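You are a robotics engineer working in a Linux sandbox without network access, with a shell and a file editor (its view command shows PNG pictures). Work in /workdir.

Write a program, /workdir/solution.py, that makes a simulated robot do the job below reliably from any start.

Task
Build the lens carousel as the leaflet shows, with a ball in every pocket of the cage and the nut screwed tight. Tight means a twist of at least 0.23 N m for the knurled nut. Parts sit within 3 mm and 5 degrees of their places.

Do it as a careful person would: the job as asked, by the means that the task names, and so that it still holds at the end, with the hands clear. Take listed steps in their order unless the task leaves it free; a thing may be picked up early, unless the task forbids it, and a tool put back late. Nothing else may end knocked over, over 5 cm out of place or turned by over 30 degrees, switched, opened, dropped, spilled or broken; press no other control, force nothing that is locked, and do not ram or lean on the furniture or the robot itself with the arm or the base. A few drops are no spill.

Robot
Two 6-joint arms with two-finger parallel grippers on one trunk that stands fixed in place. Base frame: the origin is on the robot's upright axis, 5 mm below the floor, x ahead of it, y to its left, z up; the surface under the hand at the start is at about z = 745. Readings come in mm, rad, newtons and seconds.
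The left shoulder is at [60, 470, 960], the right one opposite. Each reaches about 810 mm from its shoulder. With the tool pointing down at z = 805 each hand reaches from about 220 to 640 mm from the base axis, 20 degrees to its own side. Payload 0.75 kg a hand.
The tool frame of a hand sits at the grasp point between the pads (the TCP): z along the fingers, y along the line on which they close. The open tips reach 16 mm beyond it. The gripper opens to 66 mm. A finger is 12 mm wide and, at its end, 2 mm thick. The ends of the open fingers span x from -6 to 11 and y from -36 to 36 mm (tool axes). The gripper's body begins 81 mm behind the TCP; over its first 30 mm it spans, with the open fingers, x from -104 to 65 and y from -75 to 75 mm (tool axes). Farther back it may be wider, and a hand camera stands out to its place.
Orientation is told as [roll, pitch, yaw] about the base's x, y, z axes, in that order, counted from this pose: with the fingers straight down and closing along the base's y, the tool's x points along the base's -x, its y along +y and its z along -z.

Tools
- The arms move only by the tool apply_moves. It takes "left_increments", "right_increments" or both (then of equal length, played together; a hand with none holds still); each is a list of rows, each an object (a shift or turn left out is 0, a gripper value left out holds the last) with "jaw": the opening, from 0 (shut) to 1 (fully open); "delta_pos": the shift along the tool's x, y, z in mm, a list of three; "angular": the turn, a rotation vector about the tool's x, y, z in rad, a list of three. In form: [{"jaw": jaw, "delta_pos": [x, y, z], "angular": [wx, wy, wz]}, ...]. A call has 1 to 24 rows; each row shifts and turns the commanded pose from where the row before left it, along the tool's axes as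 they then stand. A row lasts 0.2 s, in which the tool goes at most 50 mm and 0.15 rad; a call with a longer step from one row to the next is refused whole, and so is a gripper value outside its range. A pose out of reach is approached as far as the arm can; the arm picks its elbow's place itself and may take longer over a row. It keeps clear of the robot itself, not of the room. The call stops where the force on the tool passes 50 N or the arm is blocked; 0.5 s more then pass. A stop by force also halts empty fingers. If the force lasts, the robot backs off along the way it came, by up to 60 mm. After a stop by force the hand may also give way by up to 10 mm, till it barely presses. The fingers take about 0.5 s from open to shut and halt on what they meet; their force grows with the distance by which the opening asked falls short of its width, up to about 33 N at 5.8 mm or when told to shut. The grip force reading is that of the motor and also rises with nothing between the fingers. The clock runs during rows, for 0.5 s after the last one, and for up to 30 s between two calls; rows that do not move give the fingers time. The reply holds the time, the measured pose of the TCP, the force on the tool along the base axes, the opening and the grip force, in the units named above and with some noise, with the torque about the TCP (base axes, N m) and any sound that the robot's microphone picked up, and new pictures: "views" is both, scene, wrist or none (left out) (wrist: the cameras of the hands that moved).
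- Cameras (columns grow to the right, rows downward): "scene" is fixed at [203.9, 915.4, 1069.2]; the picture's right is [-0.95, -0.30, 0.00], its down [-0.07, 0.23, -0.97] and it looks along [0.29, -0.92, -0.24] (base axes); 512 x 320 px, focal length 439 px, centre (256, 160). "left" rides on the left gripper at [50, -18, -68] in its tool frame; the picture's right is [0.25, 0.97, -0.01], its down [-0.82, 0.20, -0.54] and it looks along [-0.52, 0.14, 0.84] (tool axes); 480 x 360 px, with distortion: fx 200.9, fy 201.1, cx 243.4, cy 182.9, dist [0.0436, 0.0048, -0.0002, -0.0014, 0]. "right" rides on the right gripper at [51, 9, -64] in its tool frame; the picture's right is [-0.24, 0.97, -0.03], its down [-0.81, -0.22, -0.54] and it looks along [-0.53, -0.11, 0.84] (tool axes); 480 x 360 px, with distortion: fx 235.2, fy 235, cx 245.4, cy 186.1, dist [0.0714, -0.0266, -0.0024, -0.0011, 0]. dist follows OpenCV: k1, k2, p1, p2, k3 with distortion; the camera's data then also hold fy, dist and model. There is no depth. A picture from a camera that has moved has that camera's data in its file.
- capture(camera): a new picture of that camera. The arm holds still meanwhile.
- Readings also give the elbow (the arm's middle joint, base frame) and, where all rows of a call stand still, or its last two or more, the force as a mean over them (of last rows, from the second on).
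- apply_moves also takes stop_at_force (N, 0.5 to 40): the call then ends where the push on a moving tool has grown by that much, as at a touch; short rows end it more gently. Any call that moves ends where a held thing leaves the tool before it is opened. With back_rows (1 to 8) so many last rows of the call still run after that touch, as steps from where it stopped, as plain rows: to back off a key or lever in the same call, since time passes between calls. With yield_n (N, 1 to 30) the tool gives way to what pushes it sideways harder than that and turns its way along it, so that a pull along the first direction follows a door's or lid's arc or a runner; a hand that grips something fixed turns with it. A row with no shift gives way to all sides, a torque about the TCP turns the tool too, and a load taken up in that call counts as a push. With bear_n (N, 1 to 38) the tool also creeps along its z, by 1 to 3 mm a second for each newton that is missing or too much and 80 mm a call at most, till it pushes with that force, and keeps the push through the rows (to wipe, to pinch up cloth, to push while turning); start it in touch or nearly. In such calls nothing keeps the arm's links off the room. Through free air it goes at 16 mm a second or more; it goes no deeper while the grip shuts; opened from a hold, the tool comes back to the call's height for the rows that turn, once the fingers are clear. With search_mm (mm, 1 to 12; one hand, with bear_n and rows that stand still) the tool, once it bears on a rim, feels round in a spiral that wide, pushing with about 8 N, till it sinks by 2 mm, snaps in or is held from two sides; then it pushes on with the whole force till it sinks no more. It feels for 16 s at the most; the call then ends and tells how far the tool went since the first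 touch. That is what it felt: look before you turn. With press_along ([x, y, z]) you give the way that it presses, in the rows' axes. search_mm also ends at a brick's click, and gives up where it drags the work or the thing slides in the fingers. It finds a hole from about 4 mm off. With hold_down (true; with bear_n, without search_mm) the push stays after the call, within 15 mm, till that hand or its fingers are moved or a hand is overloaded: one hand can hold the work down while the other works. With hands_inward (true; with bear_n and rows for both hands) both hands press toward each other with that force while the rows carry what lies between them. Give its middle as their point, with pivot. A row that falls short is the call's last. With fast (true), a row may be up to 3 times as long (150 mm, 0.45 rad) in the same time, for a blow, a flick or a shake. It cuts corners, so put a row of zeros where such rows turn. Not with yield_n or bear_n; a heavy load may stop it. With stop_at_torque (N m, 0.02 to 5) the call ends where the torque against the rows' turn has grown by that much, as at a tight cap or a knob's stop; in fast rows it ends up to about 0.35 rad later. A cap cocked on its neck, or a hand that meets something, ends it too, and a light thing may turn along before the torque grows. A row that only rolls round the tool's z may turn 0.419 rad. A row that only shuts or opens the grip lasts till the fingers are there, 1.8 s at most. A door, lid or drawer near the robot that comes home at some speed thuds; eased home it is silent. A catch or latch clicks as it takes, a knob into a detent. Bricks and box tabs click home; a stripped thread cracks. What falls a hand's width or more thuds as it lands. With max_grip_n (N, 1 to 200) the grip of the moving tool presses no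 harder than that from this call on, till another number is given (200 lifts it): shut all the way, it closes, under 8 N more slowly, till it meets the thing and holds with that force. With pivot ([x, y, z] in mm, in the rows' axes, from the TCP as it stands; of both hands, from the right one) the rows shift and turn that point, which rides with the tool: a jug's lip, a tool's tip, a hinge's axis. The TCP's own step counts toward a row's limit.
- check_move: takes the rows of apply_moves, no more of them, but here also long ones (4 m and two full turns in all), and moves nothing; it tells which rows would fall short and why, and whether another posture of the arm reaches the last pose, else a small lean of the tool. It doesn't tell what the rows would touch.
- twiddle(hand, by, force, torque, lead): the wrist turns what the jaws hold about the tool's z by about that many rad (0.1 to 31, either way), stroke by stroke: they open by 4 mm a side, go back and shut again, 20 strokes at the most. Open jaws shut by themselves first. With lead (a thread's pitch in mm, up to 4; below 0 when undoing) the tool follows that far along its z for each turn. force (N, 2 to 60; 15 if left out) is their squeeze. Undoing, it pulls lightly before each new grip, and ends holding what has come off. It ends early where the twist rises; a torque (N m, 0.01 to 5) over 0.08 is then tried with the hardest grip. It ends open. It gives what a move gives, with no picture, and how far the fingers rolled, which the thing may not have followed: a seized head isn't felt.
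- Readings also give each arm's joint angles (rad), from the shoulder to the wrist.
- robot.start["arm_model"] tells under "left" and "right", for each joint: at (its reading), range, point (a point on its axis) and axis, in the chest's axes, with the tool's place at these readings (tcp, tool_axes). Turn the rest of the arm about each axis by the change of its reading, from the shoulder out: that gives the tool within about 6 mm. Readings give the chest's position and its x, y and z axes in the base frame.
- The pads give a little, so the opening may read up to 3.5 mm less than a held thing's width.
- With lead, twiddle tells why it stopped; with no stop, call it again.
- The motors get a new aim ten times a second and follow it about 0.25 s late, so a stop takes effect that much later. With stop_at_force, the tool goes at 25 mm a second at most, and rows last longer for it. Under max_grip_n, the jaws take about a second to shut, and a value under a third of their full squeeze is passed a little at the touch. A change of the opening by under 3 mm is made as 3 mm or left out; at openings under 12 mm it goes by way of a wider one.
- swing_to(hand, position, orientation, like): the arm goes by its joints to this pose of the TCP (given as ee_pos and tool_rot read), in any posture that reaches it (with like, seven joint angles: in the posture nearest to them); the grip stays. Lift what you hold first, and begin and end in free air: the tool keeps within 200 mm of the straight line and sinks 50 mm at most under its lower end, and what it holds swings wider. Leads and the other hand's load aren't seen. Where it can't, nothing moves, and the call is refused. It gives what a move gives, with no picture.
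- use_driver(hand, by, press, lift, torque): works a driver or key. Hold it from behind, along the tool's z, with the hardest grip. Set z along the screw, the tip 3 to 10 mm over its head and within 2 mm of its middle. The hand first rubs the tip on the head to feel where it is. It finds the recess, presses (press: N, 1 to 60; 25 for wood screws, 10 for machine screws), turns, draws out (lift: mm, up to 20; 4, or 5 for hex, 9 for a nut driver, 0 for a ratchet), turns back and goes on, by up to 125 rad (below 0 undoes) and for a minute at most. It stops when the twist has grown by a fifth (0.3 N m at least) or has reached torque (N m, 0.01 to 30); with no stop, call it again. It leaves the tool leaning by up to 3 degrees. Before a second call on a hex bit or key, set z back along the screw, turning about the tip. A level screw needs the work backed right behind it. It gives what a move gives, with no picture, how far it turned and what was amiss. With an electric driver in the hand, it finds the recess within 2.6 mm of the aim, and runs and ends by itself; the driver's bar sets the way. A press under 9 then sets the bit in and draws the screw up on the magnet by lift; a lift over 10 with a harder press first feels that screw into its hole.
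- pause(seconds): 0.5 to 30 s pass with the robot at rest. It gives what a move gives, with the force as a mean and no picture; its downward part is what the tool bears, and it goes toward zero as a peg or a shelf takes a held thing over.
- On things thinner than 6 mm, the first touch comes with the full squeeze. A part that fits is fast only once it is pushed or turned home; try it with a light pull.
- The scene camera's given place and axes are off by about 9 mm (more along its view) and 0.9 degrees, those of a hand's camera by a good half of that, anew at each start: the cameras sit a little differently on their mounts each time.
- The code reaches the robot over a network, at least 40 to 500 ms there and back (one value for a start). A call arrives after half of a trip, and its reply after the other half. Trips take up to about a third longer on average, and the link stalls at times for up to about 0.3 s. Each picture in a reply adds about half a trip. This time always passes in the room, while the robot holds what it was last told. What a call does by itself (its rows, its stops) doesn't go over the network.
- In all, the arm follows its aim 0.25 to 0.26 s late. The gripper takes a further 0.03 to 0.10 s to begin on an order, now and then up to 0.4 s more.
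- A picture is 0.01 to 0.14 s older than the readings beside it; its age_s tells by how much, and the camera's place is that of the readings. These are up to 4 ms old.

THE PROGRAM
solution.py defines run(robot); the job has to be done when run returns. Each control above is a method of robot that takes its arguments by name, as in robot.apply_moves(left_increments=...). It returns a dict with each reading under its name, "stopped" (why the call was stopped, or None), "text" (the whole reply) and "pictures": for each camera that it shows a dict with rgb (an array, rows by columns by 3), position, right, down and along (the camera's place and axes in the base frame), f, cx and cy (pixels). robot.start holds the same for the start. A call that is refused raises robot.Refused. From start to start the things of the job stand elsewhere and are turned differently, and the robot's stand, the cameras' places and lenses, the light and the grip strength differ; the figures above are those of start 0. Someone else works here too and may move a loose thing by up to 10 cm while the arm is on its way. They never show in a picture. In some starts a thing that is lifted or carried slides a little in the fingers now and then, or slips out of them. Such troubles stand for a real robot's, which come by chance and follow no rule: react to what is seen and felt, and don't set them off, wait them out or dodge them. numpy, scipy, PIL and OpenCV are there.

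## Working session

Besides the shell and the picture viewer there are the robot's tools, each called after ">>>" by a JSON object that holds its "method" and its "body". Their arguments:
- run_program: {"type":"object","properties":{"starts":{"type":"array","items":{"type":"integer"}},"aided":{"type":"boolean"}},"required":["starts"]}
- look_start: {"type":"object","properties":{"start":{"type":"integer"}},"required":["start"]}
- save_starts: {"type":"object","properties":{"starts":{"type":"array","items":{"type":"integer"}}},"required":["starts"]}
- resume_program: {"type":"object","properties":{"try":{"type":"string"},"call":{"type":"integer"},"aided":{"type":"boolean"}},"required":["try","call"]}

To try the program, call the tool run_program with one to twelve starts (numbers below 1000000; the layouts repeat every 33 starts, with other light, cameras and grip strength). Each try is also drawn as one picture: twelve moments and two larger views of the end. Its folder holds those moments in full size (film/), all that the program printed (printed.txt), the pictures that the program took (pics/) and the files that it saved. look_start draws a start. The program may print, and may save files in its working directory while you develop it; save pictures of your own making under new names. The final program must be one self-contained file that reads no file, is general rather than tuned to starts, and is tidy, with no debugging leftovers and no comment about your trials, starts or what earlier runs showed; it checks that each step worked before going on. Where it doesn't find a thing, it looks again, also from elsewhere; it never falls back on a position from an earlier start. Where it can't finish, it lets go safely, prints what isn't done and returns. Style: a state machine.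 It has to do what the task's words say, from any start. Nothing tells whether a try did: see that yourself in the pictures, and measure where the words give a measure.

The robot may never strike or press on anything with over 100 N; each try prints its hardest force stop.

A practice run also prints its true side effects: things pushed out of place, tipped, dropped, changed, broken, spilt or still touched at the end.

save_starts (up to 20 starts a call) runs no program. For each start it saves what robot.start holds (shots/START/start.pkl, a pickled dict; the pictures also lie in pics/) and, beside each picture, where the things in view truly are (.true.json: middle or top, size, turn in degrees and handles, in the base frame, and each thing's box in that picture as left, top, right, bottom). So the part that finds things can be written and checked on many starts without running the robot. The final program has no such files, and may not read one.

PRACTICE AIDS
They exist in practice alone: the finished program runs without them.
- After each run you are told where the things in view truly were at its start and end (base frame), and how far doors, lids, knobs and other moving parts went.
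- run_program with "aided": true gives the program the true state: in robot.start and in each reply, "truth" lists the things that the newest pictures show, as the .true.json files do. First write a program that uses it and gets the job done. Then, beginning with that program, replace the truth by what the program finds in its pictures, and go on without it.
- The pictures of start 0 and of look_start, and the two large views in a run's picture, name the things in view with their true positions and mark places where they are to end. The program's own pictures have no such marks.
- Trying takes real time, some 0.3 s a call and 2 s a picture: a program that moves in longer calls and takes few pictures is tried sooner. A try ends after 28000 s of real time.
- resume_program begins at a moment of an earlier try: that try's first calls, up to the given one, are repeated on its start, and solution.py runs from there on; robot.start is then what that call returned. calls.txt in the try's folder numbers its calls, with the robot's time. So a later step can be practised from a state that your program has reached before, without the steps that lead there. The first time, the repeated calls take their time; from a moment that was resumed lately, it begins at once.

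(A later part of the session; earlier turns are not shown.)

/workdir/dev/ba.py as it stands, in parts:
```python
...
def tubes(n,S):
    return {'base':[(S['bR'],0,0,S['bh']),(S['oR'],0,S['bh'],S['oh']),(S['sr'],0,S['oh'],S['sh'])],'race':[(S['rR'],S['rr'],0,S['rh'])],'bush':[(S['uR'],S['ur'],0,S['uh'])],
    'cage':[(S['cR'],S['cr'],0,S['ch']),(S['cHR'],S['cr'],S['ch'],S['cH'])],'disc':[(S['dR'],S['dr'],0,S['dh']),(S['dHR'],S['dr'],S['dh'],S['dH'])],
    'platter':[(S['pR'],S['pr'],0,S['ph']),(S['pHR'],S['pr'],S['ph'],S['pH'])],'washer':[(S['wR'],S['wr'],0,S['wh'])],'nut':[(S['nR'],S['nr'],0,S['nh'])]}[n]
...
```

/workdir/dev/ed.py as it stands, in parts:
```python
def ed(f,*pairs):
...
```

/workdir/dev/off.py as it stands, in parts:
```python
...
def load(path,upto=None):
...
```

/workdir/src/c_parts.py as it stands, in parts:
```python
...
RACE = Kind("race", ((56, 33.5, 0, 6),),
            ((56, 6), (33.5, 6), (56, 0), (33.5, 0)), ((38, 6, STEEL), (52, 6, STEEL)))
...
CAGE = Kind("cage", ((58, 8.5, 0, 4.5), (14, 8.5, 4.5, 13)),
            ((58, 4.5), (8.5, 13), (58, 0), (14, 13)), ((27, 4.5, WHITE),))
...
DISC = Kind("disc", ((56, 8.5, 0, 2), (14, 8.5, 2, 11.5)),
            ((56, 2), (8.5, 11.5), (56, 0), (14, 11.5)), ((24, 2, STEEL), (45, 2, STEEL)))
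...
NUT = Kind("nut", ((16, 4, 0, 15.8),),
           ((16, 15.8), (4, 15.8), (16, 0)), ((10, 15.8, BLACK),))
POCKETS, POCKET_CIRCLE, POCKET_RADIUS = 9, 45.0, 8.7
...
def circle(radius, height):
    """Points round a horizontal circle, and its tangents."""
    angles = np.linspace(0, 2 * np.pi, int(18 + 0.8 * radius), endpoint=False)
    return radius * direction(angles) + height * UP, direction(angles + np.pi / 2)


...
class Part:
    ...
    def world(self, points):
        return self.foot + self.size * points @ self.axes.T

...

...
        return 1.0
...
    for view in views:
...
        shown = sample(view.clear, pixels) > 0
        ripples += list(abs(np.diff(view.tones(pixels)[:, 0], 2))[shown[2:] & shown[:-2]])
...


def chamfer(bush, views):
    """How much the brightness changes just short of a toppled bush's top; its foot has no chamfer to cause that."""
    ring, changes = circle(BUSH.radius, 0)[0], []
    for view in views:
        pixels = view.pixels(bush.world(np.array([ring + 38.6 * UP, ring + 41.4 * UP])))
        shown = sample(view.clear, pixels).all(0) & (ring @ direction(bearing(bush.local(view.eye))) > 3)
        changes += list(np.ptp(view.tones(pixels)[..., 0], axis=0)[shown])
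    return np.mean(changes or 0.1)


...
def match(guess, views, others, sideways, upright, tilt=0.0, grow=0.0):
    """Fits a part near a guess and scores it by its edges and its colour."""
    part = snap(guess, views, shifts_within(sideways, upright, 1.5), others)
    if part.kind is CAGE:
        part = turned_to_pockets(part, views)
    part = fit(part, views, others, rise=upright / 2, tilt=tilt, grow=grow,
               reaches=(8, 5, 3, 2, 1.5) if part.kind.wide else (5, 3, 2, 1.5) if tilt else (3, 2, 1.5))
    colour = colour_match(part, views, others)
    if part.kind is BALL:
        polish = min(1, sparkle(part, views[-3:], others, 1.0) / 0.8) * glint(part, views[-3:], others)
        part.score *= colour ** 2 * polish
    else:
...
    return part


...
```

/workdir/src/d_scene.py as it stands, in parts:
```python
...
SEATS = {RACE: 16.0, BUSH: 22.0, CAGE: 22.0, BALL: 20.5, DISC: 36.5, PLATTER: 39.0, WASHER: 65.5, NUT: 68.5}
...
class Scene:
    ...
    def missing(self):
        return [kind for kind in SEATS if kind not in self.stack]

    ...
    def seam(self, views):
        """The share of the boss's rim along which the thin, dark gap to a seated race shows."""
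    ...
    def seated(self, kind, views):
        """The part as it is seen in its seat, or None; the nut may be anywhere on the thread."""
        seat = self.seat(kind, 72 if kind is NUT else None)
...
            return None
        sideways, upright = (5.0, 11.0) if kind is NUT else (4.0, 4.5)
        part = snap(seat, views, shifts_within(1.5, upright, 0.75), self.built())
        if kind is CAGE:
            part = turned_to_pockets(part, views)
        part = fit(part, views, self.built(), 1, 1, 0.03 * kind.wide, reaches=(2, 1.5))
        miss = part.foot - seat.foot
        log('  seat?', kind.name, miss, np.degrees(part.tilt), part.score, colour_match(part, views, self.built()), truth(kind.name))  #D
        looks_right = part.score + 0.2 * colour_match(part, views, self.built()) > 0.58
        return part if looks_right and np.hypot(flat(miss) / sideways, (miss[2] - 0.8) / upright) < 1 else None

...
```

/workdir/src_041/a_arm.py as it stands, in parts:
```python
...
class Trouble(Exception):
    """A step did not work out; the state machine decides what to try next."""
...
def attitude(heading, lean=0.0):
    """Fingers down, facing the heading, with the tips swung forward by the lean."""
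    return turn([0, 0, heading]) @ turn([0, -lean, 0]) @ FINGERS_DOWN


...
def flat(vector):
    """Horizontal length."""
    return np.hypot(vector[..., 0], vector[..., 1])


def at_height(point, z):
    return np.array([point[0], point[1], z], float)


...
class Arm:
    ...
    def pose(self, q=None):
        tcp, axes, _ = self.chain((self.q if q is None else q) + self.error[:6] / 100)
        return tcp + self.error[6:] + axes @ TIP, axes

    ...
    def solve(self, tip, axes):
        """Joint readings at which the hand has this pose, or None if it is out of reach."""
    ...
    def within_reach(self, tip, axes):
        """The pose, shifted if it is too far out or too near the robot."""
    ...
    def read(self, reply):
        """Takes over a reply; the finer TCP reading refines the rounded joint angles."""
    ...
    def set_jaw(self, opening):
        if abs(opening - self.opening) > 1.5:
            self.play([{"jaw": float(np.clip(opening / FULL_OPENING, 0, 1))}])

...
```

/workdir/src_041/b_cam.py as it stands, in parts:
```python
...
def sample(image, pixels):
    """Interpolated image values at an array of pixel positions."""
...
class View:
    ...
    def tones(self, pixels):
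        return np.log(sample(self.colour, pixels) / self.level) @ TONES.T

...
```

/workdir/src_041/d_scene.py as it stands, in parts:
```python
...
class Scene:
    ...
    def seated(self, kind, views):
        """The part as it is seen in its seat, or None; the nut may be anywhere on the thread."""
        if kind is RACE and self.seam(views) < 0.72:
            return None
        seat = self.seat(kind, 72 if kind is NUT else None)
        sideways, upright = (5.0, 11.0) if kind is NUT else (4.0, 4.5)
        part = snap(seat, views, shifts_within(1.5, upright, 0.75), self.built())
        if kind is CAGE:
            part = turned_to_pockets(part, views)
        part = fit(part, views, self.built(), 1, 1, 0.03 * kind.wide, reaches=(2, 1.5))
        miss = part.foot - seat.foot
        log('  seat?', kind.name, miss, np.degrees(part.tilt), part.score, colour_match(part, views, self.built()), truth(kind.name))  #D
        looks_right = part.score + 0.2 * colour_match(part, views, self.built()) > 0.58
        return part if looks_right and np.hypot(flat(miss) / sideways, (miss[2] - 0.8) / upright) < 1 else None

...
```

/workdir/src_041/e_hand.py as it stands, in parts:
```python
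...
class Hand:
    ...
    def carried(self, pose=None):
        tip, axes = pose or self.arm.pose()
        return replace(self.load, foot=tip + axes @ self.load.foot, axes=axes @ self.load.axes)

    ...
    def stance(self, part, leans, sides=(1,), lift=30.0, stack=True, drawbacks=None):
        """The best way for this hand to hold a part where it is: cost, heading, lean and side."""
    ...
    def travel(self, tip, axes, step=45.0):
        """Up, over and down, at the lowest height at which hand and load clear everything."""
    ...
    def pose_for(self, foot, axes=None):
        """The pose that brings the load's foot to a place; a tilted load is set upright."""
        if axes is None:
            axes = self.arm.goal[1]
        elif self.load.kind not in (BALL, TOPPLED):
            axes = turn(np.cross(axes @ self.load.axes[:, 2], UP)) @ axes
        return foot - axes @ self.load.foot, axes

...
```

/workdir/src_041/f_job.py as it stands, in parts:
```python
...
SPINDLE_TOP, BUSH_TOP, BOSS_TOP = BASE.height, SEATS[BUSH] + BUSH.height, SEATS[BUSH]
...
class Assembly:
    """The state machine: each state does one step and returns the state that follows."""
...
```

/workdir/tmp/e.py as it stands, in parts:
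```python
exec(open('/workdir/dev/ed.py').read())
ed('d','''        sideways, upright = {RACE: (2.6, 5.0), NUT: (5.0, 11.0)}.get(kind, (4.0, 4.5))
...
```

View /workdir/tmp/m.png

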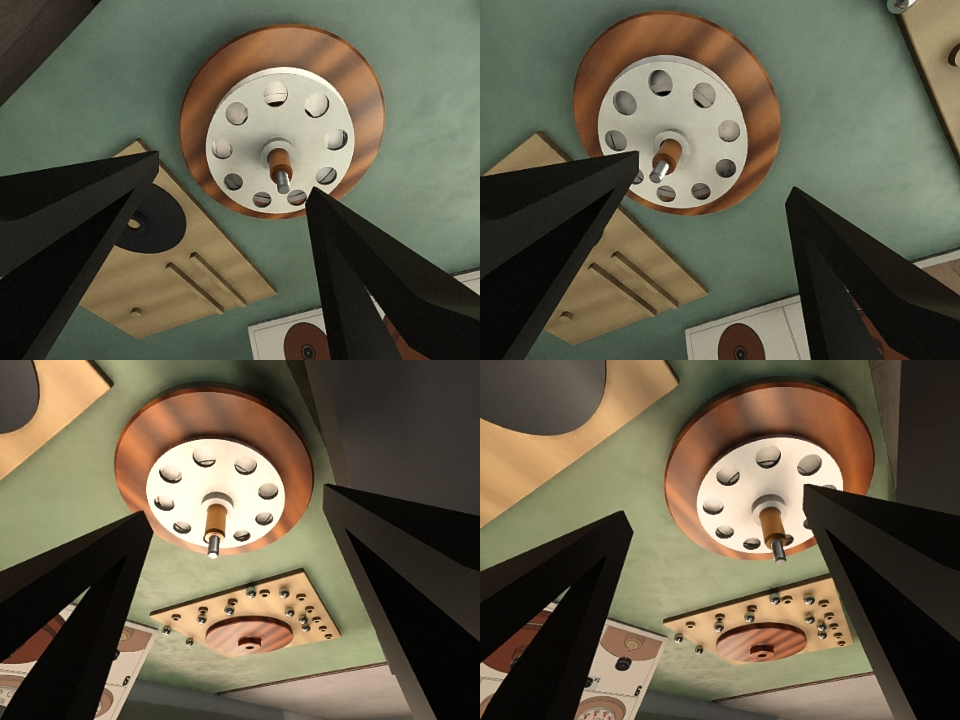

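```bash
cd /workdir && cp src_041/c_parts.py src_041/d_scene.py src/ && python - <<'E'
exec(open('/workdir/dev/ed.py').read())
ed('c','''def chamfer(bush, views):''','''def face_match(part, views):
    """Tells the cage from the race and the disc, which are as wide: 1 if pockets show on the cage alone, else 0."""
    if part.kind not in (RACE, CAGE, DISC):
        return 1.0
    ring, ripples = part.world(circle(POCKET_CIRCLE, part.kind.tubes[0][3])[0]), []
    for view in views:
        pixels = view.pixels(ring)
        shown = sample(view.clear, pixels) > 0
        ripples += list(abs(np.diff(view.tones(pixels)[:, 0], 2))[shown[2:] & shown[:-2]])
    pocketed = np.interp(np.percentile(ripples or 0, 65), [0.09, 0.15], [0, 1])
    return pocketed if part.kind is CAGE else 1 - pocketed


def chamfer(bush, views):''','''        part.score *= np.sqrt(colour)
''','''        part.score *= np.sqrt(colour) * face_match(part, views)
''')
ed('d','''        if kind is RACE and self.seam(views) < 0.72:
            return None
        seat = self.seat(kind, 72 if kind is NUT else None)
''','''        seat = self.seat(kind, 72 if kind is NUT else None)
        if face_match(seat, views) < 0.5 or (kind is RACE and self.seam(views) < 0.72):
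            return None
''')
E
cat dev/build.py; ls src; cat src/*debug* 2>/dev/null | head -80; cat dev/sum.py; ls runs | sed 's/_start.*//' | uniq -c | tail -18 | tr '\n' ' '
```

```text
# usage: build.py [final] [parts...]  -> solution.py (debug lines end in '#D'); also writes dev/sol.py for offline use
import sys,glob
a=sys.argv[1:];final='final' in a;a=[x for x in a if x!='final']
src='\n\n'.join(open(f).read() for f in (a or sorted(glob.glob('/workdir/src/[a-m]_*.py'))))
if final: out=''.join(l for l in src.splitlines(True) if not l.rstrip().endswith('#D'))
else: out=src+open('/workdir/dev/head.py').read()
open('/workdir/solution.py','w').write(out);print(len(out.splitlines()),'lines')
a_arm.py
b_cam.py
c_parts.py
d_scene.py
e_hand.py
f_job.py
x_body.py
x_drop.py
x_k.py
x_survey.py
# compact story of a run: sum.py 022 [starts]
import sys,glob,re
for f in sorted(glob.glob(f'/workdir/runs/{sys.argv[1]}_start*/log.txt')):
    st=f.split('start')[1][:-8]
    if sys.argv[2:] and st not in sys.argv[2:]: continue
    o=[];part=None;tw=[];sh=[]
    for l in open(f):
        w=l.split()
        if l.startswith('=='):
            if w[3]!=part: part=w[3];o.append(f' |{part[:4]}@{w[5]} ')
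            o.append(dict(survey='SURVEY',take='t',thread_on='o',drop_in='d',nudge='NUDGE',press_home='PRESS',free='F',feel_pocket='FEEL',lay_flat='FLAT',screw='w',tighten='T').get(w[1],''));c=w[5]
        elif l.startswith('!!'): o.append(f'<{c}:{l[11:].strip()[:70]}>')
        elif l.startswith('  search'): o.append('s')
        elif l.startswith('  again'): o.append('A')
        elif l.startswith('  shift'): o.append('B')
        elif l.startswith('  roll'): o.append('r')
        elif l.startswith('  past') and int(w[2])>0: o.append(f'p{w[2]}')
        elif l.startswith('  tighten'): tw.append(w[2])
        elif l.startswith('   extra'): o.append('{'+l[10:70].strip()+'}')
    print(st,re.sub(r'([srt])\1{3,}',lambda m:f'{m[1]}x{len(m[0])} ',''.join(o)),' '.join(tw[-6:]))
     12 023      10 024       2 025      10 027      10 028      10 029      10 030       6 031       1 032       1 033      10 034      10 035      10 036      10 037       8 038      10 039      10 040      10 041 
```

```bash
cd /workdir && cat > src/x_drop2.py <<'E'
_thread, _rng = Assembly.thread_on, np.random.default_rng()
_left = DROPS
MOST_SURVEYS = 2
def thread_on(self):
    hand, scene = self.hand, self.scene
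    kind = hand.load.kind
    if _left.get(kind.name, 0) == 0:
        return _thread(self)
    _left[kind.name] -= 1
    (_, lean, side), arm = self.plan, hand.arm
    heading = hand.stance(scene.seat(kind), [lean], [side], 110 - SEATS[kind], stack=False)[1]
    end = hand.pose_for(scene.seat(kind, SPINDLE_TOP + 20).foot, attitude(heading, lean))
    first = arm.within_reach(at_height(arm.tip, end[0][2] - 12), arm.goal[1])
    path = arm.path(arm.solve(*first), arm.within_reach(*end), 5)
    d = np.array([flat(hand.carried(arm.pose(q)).foot - scene.base.foot) for q in path])
    want = _rng.uniform(10, min(d[0], 190))
    hand.travel(*arm.pose(path[abs(d - want).argmin()]), step=25)
    arm.set_jaw(arm.opening + 8)
    arm.set_jaw(0)
    raise Trouble(f"DROP {want:.0f}")
Assembly.thread_on = thread_on
_choose = Assembly.choose
def choose(self):
    return None if len(_CALLS) > LIMIT or self.scene.missing[0] is STOP else _choose(self)
Assembly.choose = choose
E
sed 's/DROPS/dict(race=3, cage=3)/;s/LIMIT/560/;s/STOP/BALL/' src/x_drop2.py > tmp/xd.py && python dev/build.py src/[a-m]_*.py tmp/xd.py
```

```text
2136 lines
```

>>> {"method": "run_program", "body": {"starts": [34,36,39,42,45,49,53,58], "aided": true}}

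```text
start 34: the program ran to its end; ended at 551 s after 389 calls; force stops 0; side effects: none; picture: runs/042_start34/film.png
truly, at the start (base frame, mm): spindle base middle [432.0, 71.0, 788.0], turned -33.0 degrees; grooved race middle [464.0, -134.0, 765.0], turned -96.0 degrees; bronze bush middle [280.0, -207.0, 776.0], turned -78.0 degrees; ball cage middle [318.0, -122.0, 760.0], turned -76.0 degrees; steel ball middle [333.0, 395.0, 762.0], turned -166.0 degrees; steel ball middle [481.0, 252.0, 762.0], turned 3.0 degrees; steel ball middle [568.0, 295.0, 762.0], turned 49.0 degrees; steel ball middle [359.0, 330.0, 762.0], turned 54.0 degrees; steel ball middle [323.0, 296.0, 762.0], turned 21.0 degrees; steel ball middle [374.0, 249.0, 762.0], turned -4.0 degrees; steel ball middle [546.0, 262.0, 762.0], turned 95.0 degrees; steel ball middle [537.0, 224.0, 762.0], turned -75.0 degrees; steel ball middle [449.0, 251.0, 762.0], turned -176.0 degrees; thrust disc middle [449.0, -287.0, 759.0], turned -113.0 degrees; acacia platter middle [463.0, 365.0, 767.0], turned -147.0 degrees; brass washer middle [329.0, -312.0, 762.0], turned -96.0 degrees
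truly, at the end (base frame, mm): spindle base middle [430.0, 72.0, 788.0], turned -34.0 degrees; grooved race middle [430.0, 71.0, 765.0], turned -137.0 degrees; bronze bush middle [430.0, 71.0, 791.0], turned -100.0 degrees; ball cage middle [431.0, 72.0, 775.0], turned -59.0 degrees; steel ball middle [333.0, 395.0, 762.0], turned -166.0 degrees; steel ball middle [481.0, 252.0, 762.0], turned 3.0 degrees; steel ball middle [568.0, 295.0, 762.0], turned 49.0 degrees; steel ball middle [359.0, 330.0, 762.0], turned 54.0 degrees; steel ball middle [323.0, 296.0, 762.0], turned 21.0 degrees; steel ball middle [374.0, 249.0, 762.0], turned -4.0 degrees; steel ball middle [546.0, 262.0, 762.0], turned 95.0 degrees; steel ball middle [537.0, 224.0, 762.0], turned -75.0 degrees; steel ball middle [449.0, 251.0, 762.0], turned -176.0 degrees; thrust disc middle [447.0, -295.0, 759.0], turned -112.0 degrees; acacia platter middle [463.0, 365.0, 767.0], turned -147.0 degrees; brass washer middle [328.0, -322.0, 762.0], turned -94.0 degrees
Setback with the race in thread_on: DROP 105
Setback with the race in take: the fingers do not get down beside the race
Setback with the race in thread_on: DROP 42
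Setback with the race in thread_on: DROP 42
Setback with the cage in thread_on: DROP 93
Setback with the cage in thread_on: DROP 72
Setback with the cage in thread_on: DROP 71
Not done: the ball is not in place; the disc is not in place; the platter is not in place; the washer is not in place; the nut is not in place; the nut is not tight

start 36: the program ran to its end; ended at 841 s after 462 calls; force stops 0; side effects: none; picture: runs/042_start36/film.png
truly, at the start (base frame, mm): spindle base middle [491.0, -1.0, 792.0], turned -42.0 degrees; grooved race middle [503.0, -212.0, 769.0], turned 112.0 degrees; bronze bush middle [288.0, -279.0, 781.0], turned 93.0 degrees; ball cage middle [553.0, -420.0, 765.0], turned -12.0 degrees; steel ball middle [352.0, 418.0, 766.0], turned 60.0 degrees; steel ball middle [386.0, 341.0, 766.0], turned -50.0 degrees; steel ball middle [367.0, 288.0, 766.0], turned 128.0 degrees; steel ball middle [320.0, 172.0, 766.0], turned 137.0 degrees; steel ball middle [365.0, 260.0, 766.0], turned -177.0 degrees; steel ball middle [382.0, 179.0, 766.0], turned 4.0 degrees; steel ball middle [345.0, 221.0, 766.0], turned -139.0 degrees; steel ball middle [523.0, 137.0, 766.0], turned 158.0 degrees; steel ball middle [624.0, 217.0, 757.0], turned -67.0 degrees; thrust disc middle [363.0, -194.0, 764.0], turned 7.0 degrees; acacia platter middle [491.0, 286.0, 771.0], turned -90.0 degrees; brass washer middle [377.0, -380.0, 767.0], turned -75.0 degrees
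truly, at the end (base frame, mm): spindle base middle [370.0, -3.0, 792.0], turned -49.0 degrees; grooved race middle [370.0, -3.0, 769.0], turned 116.0 degrees; bronze bush middle [371.0, -2.0, 795.0], turned 83.0 degrees; ball cage middle [411.0, -24.0, 796.0], turned 31.0 degrees; steel ball middle [352.0, 418.0, 766.0], turned 60.0 degrees; steel ball middle [386.0, 341.0, 766.0], turned -50.0 degrees; steel ball middle [320.0, 172.0, 766.0], turned 137.0 degrees; steel ball middle [365.0, 260.0, 766.0], turned -177.0 degrees; steel ball middle [382.0, 179.0, 766.0], turned 4.0 degrees; steel ball middle [345.0, 221.0, 766.0], turned -139.0 degrees; steel ball middle [523.0, 137.0, 766.0], turned 158.0 degrees; steel ball middle [624.0, 217.0, 757.0], turned -67.0 degrees; thrust disc middle [364.0, -196.0, 764.0], turned 7.0 degrees; acacia platter middle [491.0, 286.0, 771.0], turned -90.0 degrees; brass washer middle [376.0, -383.0, 767.0], turned -75.0 degrees; knurled nut middle [332.0, -390.0, 766.0], turned -60.0 degrees
Setback with the race in thread_on: DROP 153
Setback with the race in thread_on: DROP 21
Setback with the cage in thread_on: DROP 158
Setback with the cage in thread_on: DROP 76
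Setback with the cage in thread_on: DROP 12
Not done: the cage is not in place; the ball is not in place; the disc is not in place; the platter is not in place; the washer is not in place; the nut is not in place; the nut is not tight

start 39: the program ran to its end; ended at 875 s after 566 calls; force stops 0; side effects: none; picture: runs/042_start39/film.png
truly, at the start (base frame, mm): spindle base middle [450.0, 158.0, 774.0], turned -90.0 degrees; grooved race middle [494.0, -42.0, 753.0], turned -95.0 degrees; bronze bush middle [309.0, -179.0, 764.0], turned 125.0 degrees; ball cage middle [539.0, -235.0, 749.0], turned -18.0 degrees; steel ball middle [317.0, 513.0, 750.0], turned 149.0 degrees; steel ball middle [347.0, 363.0, 750.0], turned -108.0 degrees; steel ball middle [311.0, 409.0, 750.0], turned 111.0 degrees; steel ball middle [329.0, 383.0, 750.0], turned -2.0 degrees; steel ball middle [338.0, 326.0, 750.0], turned -92.0 degrees; steel ball middle [370.0, 300.0, 750.0], turned -105.0 degrees; steel ball middle [494.0, 345.0, 750.0], turned -21.0 degrees; steel ball middle [453.0, 345.0, 750.0], turned -23.0 degrees; steel ball middle [580.0, 411.0, 742.0], turned 21.0 degrees; thrust disc middle [362.0, -35.0, 748.0], turned 62.0 degrees; acacia platter middle [443.0, 461.0, 755.0], turned -49.0 degrees; brass washer middle [385.0, -204.0, 751.0], turned -72.0 degrees
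truly, at the end (base frame, mm): spindle base middle [312.0, 126.0, 774.0], turned -89.0 degrees; grooved race middle [312.0, 126.0, 753.0], turned 170.0 degrees; bronze bush middle [312.0, 126.0, 777.0], turned 180.0 degrees; ball cage middle [339.0, 93.0, 778.0], turned 11.0 degrees; steel ball middle [317.0, 513.0, 750.0], turned 149.0 degrees; steel ball middle [347.0, 363.0, 750.0], turned -108.0 degrees; steel ball middle [311.0, 409.0, 750.0], turned 111.0 degrees; steel ball middle [329.0, 383.0, 750.0], turned -2.0 degrees; steel ball middle [338.0, 326.0, 750.0], turned -92.0 degrees; steel ball middle [370.0, 300.0, 750.0], turned -105.0 degrees; steel ball middle [494.0, 345.0, 750.0], turned -21.0 degrees; steel ball middle [453.0, 345.0, 750.0], turned -23.0 degrees; steel ball middle [580.0, 411.0, 742.0], turned 21.0 degrees; thrust disc middle [362.0, -36.0, 748.0], turned 62.0 degrees; acacia platter middle [443.0, 461.0, 755.0], turned -49.0 degrees; brass washer middle [386.0, -205.0, 751.0], turned -73.0 degrees
Setback with the race in thread_on: DROP 77
Setback with the race in thread_on: DROP 64
Setback with the race in thread_on: DROP 38
Setback with the race in take: stopped in row 4 (left hand): the held thing left the tool; the commanded pose is now the measured one
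Setback with the cage in thread_on: DROP 149
Setback with the cage in thread_on: DROP 26
Not done: the cage is not in place; the ball is not in place; the disc is not in place; the platter is not in place; the washer is not in place; the nut is not in place; the nut is not tight

start 42: the program ran to its end; ended at 982 s after 566 calls; force stops 0; side effects: none; picture: runs/042_start42/film.png
truly, at the start (base frame, mm): spindle base middle [515.0, 72.0, 790.0], turned -80.0 degrees; grooved race middle [559.0, -153.0, 768.0], turned 85.0 degrees; bronze bush middle [353.0, -200.0, 779.0], turned 69.0 degrees; ball cage middle [427.0, -116.0, 763.0], turned -112.0 degrees; steel ball middle [334.0, 421.0, 765.0], turned -90.0 degrees; steel ball middle [357.0, 405.0, 765.0], turned 68.0 degrees; steel ball middle [345.0, 324.0, 765.0], turned -68.0 degrees; steel ball middle [341.0, 258.0, 771.0], turned -27.0 degrees; steel ball middle [598.0, 248.0, 765.0], turned 133.0 degrees; steel ball middle [563.0, 255.0, 765.0], turned -23.0 degrees; steel ball middle [475.0, 210.0, 765.0], turned 107.0 degrees; steel ball middle [624.0, 318.0, 755.0], turned 157.0 degrees; steel ball middle [593.0, 376.0, 765.0], turned -22.0 degrees; thrust disc middle [570.0, -344.0, 762.0], turned 6.0 degrees; acacia platter middle [480.0, 359.0, 770.0], turned -40.0 degrees; brass washer middle [407.0, -301.0, 765.0], turned -120.0 degrees
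truly, at the end (base frame, mm): spindle base middle [374.0, 80.0, 790.0], turned -77.0 degrees; grooved race middle [374.0, 80.0, 768.0], turned 48.0 degrees; bronze bush middle [374.0, 80.0, 794.0], turned 94.0 degrees; ball cage middle [412.0, 54.0, 795.0], turned -131.0 degrees; steel ball middle [334.0, 421.0, 765.0], turned -90.0 degrees; steel ball middle [357.0, 405.0, 765.0], turned 68.0 degrees; steel ball middle [345.0, 324.0, 765.0], turned -68.0 degrees; steel ball middle [341.0, 258.0, 771.0], turned -27.0 degrees; steel ball middle [598.0, 248.0, 765.0], turned 133.0 degrees; steel ball middle [563.0, 255.0, 765.0], turned -23.0 degrees; steel ball middle [475.0, 210.0, 765.0], turned 107.0 degrees; steel ball middle [624.0, 318.0, 755.0], turned 157.0 degrees; steel ball middle [593.0, 376.0, 765.0], turned -22.0 degrees; thrust disc middle [570.0, -345.0, 762.0], turned 6.0 degrees; acacia platter middle [480.0, 359.0, 770.0], turned -40.0 degrees; brass washer middle [407.0, -302.0, 765.0], turned -120.0 degrees
Setback with the race in thread_on: DROP 163
Setback with the race in thread_on: DROP 120
Setback with the race in thread_on: DROP 24
Setback with the race in thread_on: stopped in row 7 (left hand): the held thing left the tool; the commanded pose is now the measured one
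Setback with the cage in thread_on: DROP 119
Setback with the cage in thread_on: DROP 53
Setback with the cage in thread_on: DROP 39
Not done: the cage is not in place; the ball is not in place; the disc is not in place; the platter is not in place; the washer is not in place; the nut is not in place; the nut is not tight

start 45: the program ran to its end; ended at 543 s after 394 calls; force stops 0; side effects: none; picture: runs/042_start45/film.png
truly, at the start (base frame, mm): spindle base middle [485.0, 40.0, 788.0], turned -163.0 degrees; grooved race middle [557.0, -165.0, 766.0], turned -60.0 degrees; bronze bush middle [445.0, -284.0, 777.0], turned -130.0 degrees; ball cage middle [684.0, -296.0, 758.0], turned 45.0 degrees; steel ball middle [256.0, 390.0, 767.0], turned -77.0 degrees; steel ball middle [537.0, 227.0, 763.0], turned 29.0 degrees; steel ball middle [276.0, 299.0, 767.0], turned -77.0 degrees; steel ball middle [385.0, 193.0, 763.0], turned -3.0 degrees; steel ball middle [266.0, 344.0, 767.0], turned -178.0 degrees; steel ball middle [521.0, 337.0, 763.0], turned 42.0 degrees; steel ball middle [527.0, 278.0, 763.0], turned 122.0 degrees; steel ball middle [431.0, 202.0, 763.0], turned -174.0 degrees; steel ball middle [500.0, 195.0, 763.0], turned 20.0 degrees; thrust disc middle [426.0, -191.0, 760.0], turned -165.0 degrees; acacia platter middle [409.0, 335.0, 767.0], turned 64.0 degrees; brass washer middle [490.0, -359.0, 763.0], turned -95.0 degrees
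truly, at the end (base frame, mm): spindle base middle [404.0, 40.0, 788.0], turned -161.0 degrees; grooved race middle [403.0, 39.0, 766.0], turned -56.0 degrees; bronze bush middle [404.0, 40.0, 791.0], turned -81.0 degrees; ball cage middle [404.0, 40.0, 775.0], turned 55.0 degrees; steel ball middle [256.0, 390.0, 767.0], turned -77.0 degrees; steel ball middle [537.0, 227.0, 763.0], turned 29.0 degrees; steel ball middle [276.0, 299.0, 767.0], turned -77.0 degrees; steel ball middle [385.0, 193.0, 763.0], turned -3.0 degrees; steel ball middle [266.0, 344.0, 767.0], turned -178.0 degrees; steel ball middle [521.0, 337.0, 763.0], turned 42.0 degrees; steel ball middle [527.0, 278.0, 763.0], turned 122.0 degrees; steel ball middle [431.0, 202.0, 763.0], turned -174.0 degrees; steel ball middle [500.0, 195.0, 763.0], turned 20.0 degrees; thrust disc middle [426.0, -191.0, 760.0], turned -165.0 degrees; acacia platter middle [409.0, 335.0, 767.0], turned 64.0 degrees; brass washer middle [490.0, -359.0, 763.0], turned -95.0 degrees
Setback with the race in thread_on: DROP 132
Setback with the race in thread_on: DROP 108
Setback with the race in thread_on: DROP 14
Setback with the cage in thread_on: DROP 83
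Setback with the cage in thread_on: DROP 66
Setback with the cage in thread_on: DROP 21
Not done: the ball is not in place; the disc is not in place; the platter is not in place; the washer is not in place; the nut is not in place; the nut is not tight

start 49: the program ran to its end; ended at 951 s after 566 calls; force stops 0; side effects: none; picture: runs/042_start49/film.png
truly, at the start (base frame, mm): spindle base middle [522.0, 19.0, 782.0], turned -83.0 degrees; grooved race middle [527.0, -189.0, 761.0], turned -84.0 degrees; bronze bush middle [368.0, -320.0, 771.0], turned 112.0 degrees; ball cage middle [585.0, -336.0, 756.0], turned -100.0 degrees; steel ball middle [347.0, 391.0, 758.0], turned 91.0 degrees; steel ball middle [358.0, 338.0, 758.0], turned 155.0 degrees; steel ball middle [363.0, 278.0, 758.0], turned -55.0 degrees; steel ball middle [347.0, 244.0, 762.0], turned -86.0 degrees; steel ball middle [355.0, 185.0, 758.0], turned -111.0 degrees; steel ball middle [395.0, 165.0, 762.0], turned -86.0 degrees; steel ball middle [552.0, 194.0, 758.0], turned -84.0 degrees; steel ball middle [587.0, 226.0, 758.0], turned 66.0 degrees; steel ball middle [342.0, 133.0, 749.0], turned -85.0 degrees; thrust disc middle [390.0, -186.0, 756.0], turned -149.0 degrees; acacia platter middle [476.0, 304.0, 763.0], turned -40.0 degrees; knurled nut middle [309.0, -348.0, 751.0], turned 65.0 degrees
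truly, at the end (base frame, mm): spindle base middle [398.0, 29.0, 782.0], turned -92.0 degrees; grooved race middle [399.0, 29.0, 761.0], turned -99.0 degrees; bronze bush middle [398.0, 29.0, 785.0], turned 157.0 degrees; ball cage middle [430.0, 2.0, 785.0], turned -62.0 degrees; steel ball middle [347.0, 391.0, 758.0], turned 91.0 degrees; steel ball middle [358.0, 338.0, 758.0], turned 155.0 degrees; steel ball middle [363.0, 278.0, 758.0], turned -55.0 degrees; steel ball middle [347.0, 244.0, 762.0], turned -86.0 degrees; steel ball middle [355.0, 185.0, 758.0], turned -111.0 degrees; steel ball middle [395.0, 165.0, 762.0], turned -86.0 degrees; steel ball middle [552.0, 194.0, 758.0], turned -84.0 degrees; steel ball middle [587.0, 226.0, 758.0], turned 66.0 degrees; steel ball middle [342.0, 133.0, 749.0], turned -85.0 degrees; thrust disc middle [391.0, -190.0, 756.0], turned -149.0 degrees; acacia platter middle [476.0, 304.0, 763.0], turned -40.0 degrees; brass washer middle [415.0, -361.0, 758.0], turned 74.0 degrees
Setback with the race in thread_on: DROP 147
Setback with the race in thread_on: DROP 56
Setback with the race in thread_on: DROP 68
Setback with the cage in thread_on: DROP 149
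Setback with the cage in thread_on: DROP 70
Setback with the cage in thread_on: DROP 38
Not done: the cage is not in place; the ball is not in place; the disc is not in place; the platter is not in place; the washer is not in place; the nut is not in place; the nut is not tight

start 53: the program ran to its end; ended at 1032 s after 544 calls; force stops 0; side effects: none; picture: runs/042_start53/film.png
truly, at the start (base frame, mm): spindle base middle [501.0, 70.0, 778.0], turned -96.0 degrees; grooved race middle [551.0, -127.0, 756.0], turned -79.0 degrees; bronze bush middle [485.0, -206.0, 767.0], turned 19.0 degrees; ball cage middle [658.0, -268.0, 750.0], turned 42.0 degrees; steel ball middle [294.0, 268.0, 753.0], turned 102.0 degrees; steel ball middle [286.0, 236.0, 759.0], turned -9.0 degrees; steel ball middle [335.0, 157.0, 753.0], turned -158.0 degrees; steel ball middle [241.0, 377.0, 759.0], turned 88.0 degrees; steel ball middle [271.0, 201.0, 753.0], turned -44.0 degrees; steel ball middle [441.0, 233.0, 753.0], turned -119.0 degrees; steel ball middle [532.0, 222.0, 753.0], turned 104.0 degrees; steel ball middle [399.0, 188.0, 758.0], turned 165.0 degrees; steel ball middle [439.0, 190.0, 753.0], turned -164.0 degrees; thrust disc middle [415.0, -155.0, 751.0], turned 145.0 degrees; acacia platter middle [395.0, 330.0, 758.0], turned 129.0 degrees; brass washer middle [478.0, -322.0, 754.0], turned 84.0 degrees
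truly, at the end (base frame, mm): spindle base middle [399.0, 43.0, 778.0], turned -85.0 degrees; grooved race middle [399.0, 44.0, 756.0], turned -78.0 degrees; bronze bush middle [399.0, 43.0, 781.0], turned 70.0 degrees; ball cage middle [431.0, 15.0, 781.0], turned 95.0 degrees; steel ball middle [294.0, 268.0, 753.0], turned 102.0 degrees; steel ball middle [286.0, 236.0, 759.0], turned -9.0 degrees; steel ball middle [335.0, 157.0, 753.0], turned -158.0 degrees; steel ball middle [241.0, 377.0, 759.0], turned 88.0 degrees; steel ball middle [271.0, 201.0, 753.0], turned -44.0 degrees; steel ball middle [441.0, 233.0, 753.0], turned -119.0 degrees; steel ball middle [532.0, 222.0, 753.0], turned 104.0 degrees; steel ball middle [399.0, 188.0, 758.0], turned 165.0 degrees; thrust disc middle [415.0, -155.0, 751.0], turned 145.0 degrees; acacia platter middle [395.0, 330.0, 758.0], turned 129.0 degrees; brass washer middle [478.0, -322.0, 754.0], turned 84.0 degrees; knurled nut middle [384.0, -309.0, 753.0], turned 22.0 degrees
Setback with the race in thread_on: DROP 24
Setback with the race in thread_on: DROP 16
Setback with the cage in thread_on: DROP 59
Setback with the cage in thread_on: DROP 26
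Not done: the cage is not in place; the ball is not in place; the disc is not in place; the platter is not in place; the washer is not in place; the nut is not in place; the nut is not tight

start 58: the program ran to its end; ended at 380 s after 275 calls; force stops 0; side effects: none; picture: runs/042_start58/film.png
truly, at the start (base frame, mm): spindle base middle [524.0, 30.0, 784.0], turned -62.0 degrees; grooved race middle [613.0, -174.0, 762.0], turned -92.0 degrees; bronze bush middle [536.0, -265.0, 773.0], turned 152.0 degrees; ball cage middle [637.0, -316.0, 757.0], turned 76.0 degrees; steel ball middle [358.0, 372.0, 759.0], turned 40.0 degrees; steel ball middle [395.0, 216.0, 759.0], turned -20.0 degrees; steel ball middle [333.0, 163.0, 759.0], turned 177.0 degrees; steel ball middle [531.0, 257.0, 759.0], turned -58.0 degrees; steel ball middle [481.0, 204.0, 759.0], turned 20.0 degrees; steel ball middle [431.0, 163.0, 765.0], turned 57.0 degrees; steel ball middle [404.0, 273.0, 759.0], turned -100.0 degrees; steel ball middle [560.0, 262.0, 759.0], turned 99.0 degrees; steel ball middle [372.0, 326.0, 759.0], turned 79.0 degrees; thrust disc middle [473.0, -201.0, 757.0], turned 26.0 degrees; acacia platter middle [536.0, 373.0, 764.0], turned -79.0 degrees; brass washer middle [535.0, -372.0, 759.0], turned 112.0 degrees
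truly, at the end (base frame, mm): spindle base middle [426.0, 47.0, 784.0], turned -50.0 degrees; grooved race middle [426.0, 46.0, 762.0], turned -63.0 degrees; bronze bush middle [426.0, 46.0, 787.0], turned 155.0 degrees; ball cage middle [425.0, 46.0, 772.0], turned 90.0 degrees; steel ball middle [358.0, 372.0, 759.0], turned 40.0 degrees; steel ball middle [395.0, 216.0, 759.0], turned -20.0 degrees; steel ball middle [333.0, 163.0, 759.0], turned 177.0 degrees; steel ball middle [531.0, 257.0, 759.0], turned -58.0 degrees; steel ball middle [481.0, 204.0, 759.0], turned 20.0 degrees; steel ball middle [431.0, 163.0, 765.0], turned 57.0 degrees; steel ball middle [404.0, 273.0, 759.0], turned -100.0 degrees; steel ball middle [560.0, 262.0, 759.0], turned 99.0 degrees; steel ball middle [372.0, 326.0, 759.0], turned 79.0 degrees; thrust disc middle [472.0, -201.0, 757.0], turned 26.0 degrees; acacia platter middle [536.0, 373.0, 764.0], turned -79.0 degrees; knurled nut middle [457.0, -296.0, 759.0], turned -46.0 degrees
Setback with the race in thread_on: DROP 12
Setback with the cage in thread_on: DROP 104
Setback with the cage in thread_on: DROP 72
Setback with the cage in thread_on: DROP 33
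Not done: the ball is not in place; the disc is not in place; the platter is not in place; the washer is not in place; the nut is not in place; the nut is not tight
```

```bash
cd /workdir && python dev/sum.py 042; (OMP_NUM_THREADS=1 nohup python dev/dump.py $(cd runs; ls -d 042_*) > tmp/dump042.txt 2>&1 &); sed 's/DROPS/dict(disc=int(_rng.integers(1,4)), platter=2, washer=2, nut=2)/;s/LIMIT/1250/;s/STOP/None/;s/uniform(10, min(d\[0\], 190))/uniform(min(d[0],60 if kind is DISC and _left["disc"] else 25), min(d[0], 190))/' src/x_drop2.py > tmp/xd.py && python dev/build.py src/[a-m]_*.py tmp/xd.py; cat dev/replay.py
```

```text
34  |None@1 SURVEY |race@38 to<60:DROP 105>st<80:the fingers do not get down beside the race>to<120:DROP 42>sto<148:DROP 42>stoFNUDGE |bush@213 to |cage@248 to{'heard': 'thud'}}<267:DROP 93>sto<302:DROP 72>sto<335:DROP 71>sto |ball@388  
36  |None@1 SURVEY |race@38 Bto<78:DROP 153>sto{'heard': 'thud'}}<107:DROP 21>FNUDGE |bush@129 to |cage@157 to{'heard': 'thud'}}<174:DROP 158>sto<206:DROP 76>sto<242:DROP 12>SURVEYsx34 SURVEY 
39  |None@1 SURVEY |race@38 Bto<75:DROP 77>stssto<122:DROP 64>sto<150:DROP 38>st<164:stopped in row 4 (left hand): the held thing left the tool; the comman>stoFNUDGE |bush@237 top1 |cage@271 to<289:DROP 149>sto<327:DROP 26>sx17 SURVEYsx24  
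42  |None@1 SURVEY |race@38 Bto<75:DROP 163>sto<109:DROP 120>sto{'heard': 'thud'}}<140:DROP 24>sto<166:stopped in row 7 (left hand): the held thing left the tool; the comman>FNUDGE |bush@186 to |cage@218 to<236:DROP 119>sto<271:DROP 53>sto<305:DROP 39>sx19 SURVEYsx25  
45  |None@1 SURVEY |race@38 Bto<74:DROP 132>sto<113:DROP 108>sto{'heard': 'thud'}}<149:DROP 14>stoFNUDGE |bush@214 to |cage@244 to<261:DROP 83>sto<299:DROP 66>sto<336:DROP 21>sto |ball@393  
49  |None@1 SURVEY |race@38 Bto{'heard': 'thud'}}<75:DROP 147>sto<107:DROP 56>sto<149:DROP 68>stoFNUDGE |bush@226 to |cage@259 to<277:DROP 149>sto<315:DROP 70>sto<356:DROP 38>sx18 SURVEYsx14  
53  |None@1 SURVEY |race@38 Bto<79:DROP 24>sto<112:DROP 16>FNUDGE |bush@136 top6 |cage@176 to<195:DROP 59>sto<231:DROP 26>sx18 SURVEYsx35 SURVEY 
58  |None@1 SURVEY |race@38 Bto<76:DROP 12> |bush@86 to |cage@111 to<130:DROP 104>sto<172:DROP 72>sto<212:DROP 33>sto |ball@274  
2136 lines
# replay(run, patch): runs that try's own solution.py against its recorded replies; patch(G) may hook its globals
import pickle,os,io,contextlib
class End(BaseException): pass
def replay(run,patch,upto=None):
    L=pickle.load(open(f'/workdir/runs/{run}/log.pkl','rb'));src=open(f'/workdir/runs/{run}/solution.py').read().replace("open('log.txt', 'w')","open('/dev/null','w')")
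    G={'__name__':'__main__'};exec(compile(src,run,'exec'),G);patch(G)
    class R:
        start=L[0][2];Refused=type('Refused',(Exception,),{});i=0
        def __getattr__(s,n):
            def f(**k):
                R.i+=1
                if R.i>=(upto or len(L)): raise End
                if L[R.i][0]=='refused': raise R.Refused()
                if L[R.i][0]!=n or set(L[R.i][1])!=set(k): print('diverged at',R.i);raise End
                return L[R.i][2]
            return f
    try:
        with contextlib.redirect_stdout(io.StringIO()) if not G.get('LOUD') else contextlib.nullcontext(): G['_run'](G['_Spy'](R()))
    except End: pass
    return G,R.i
```

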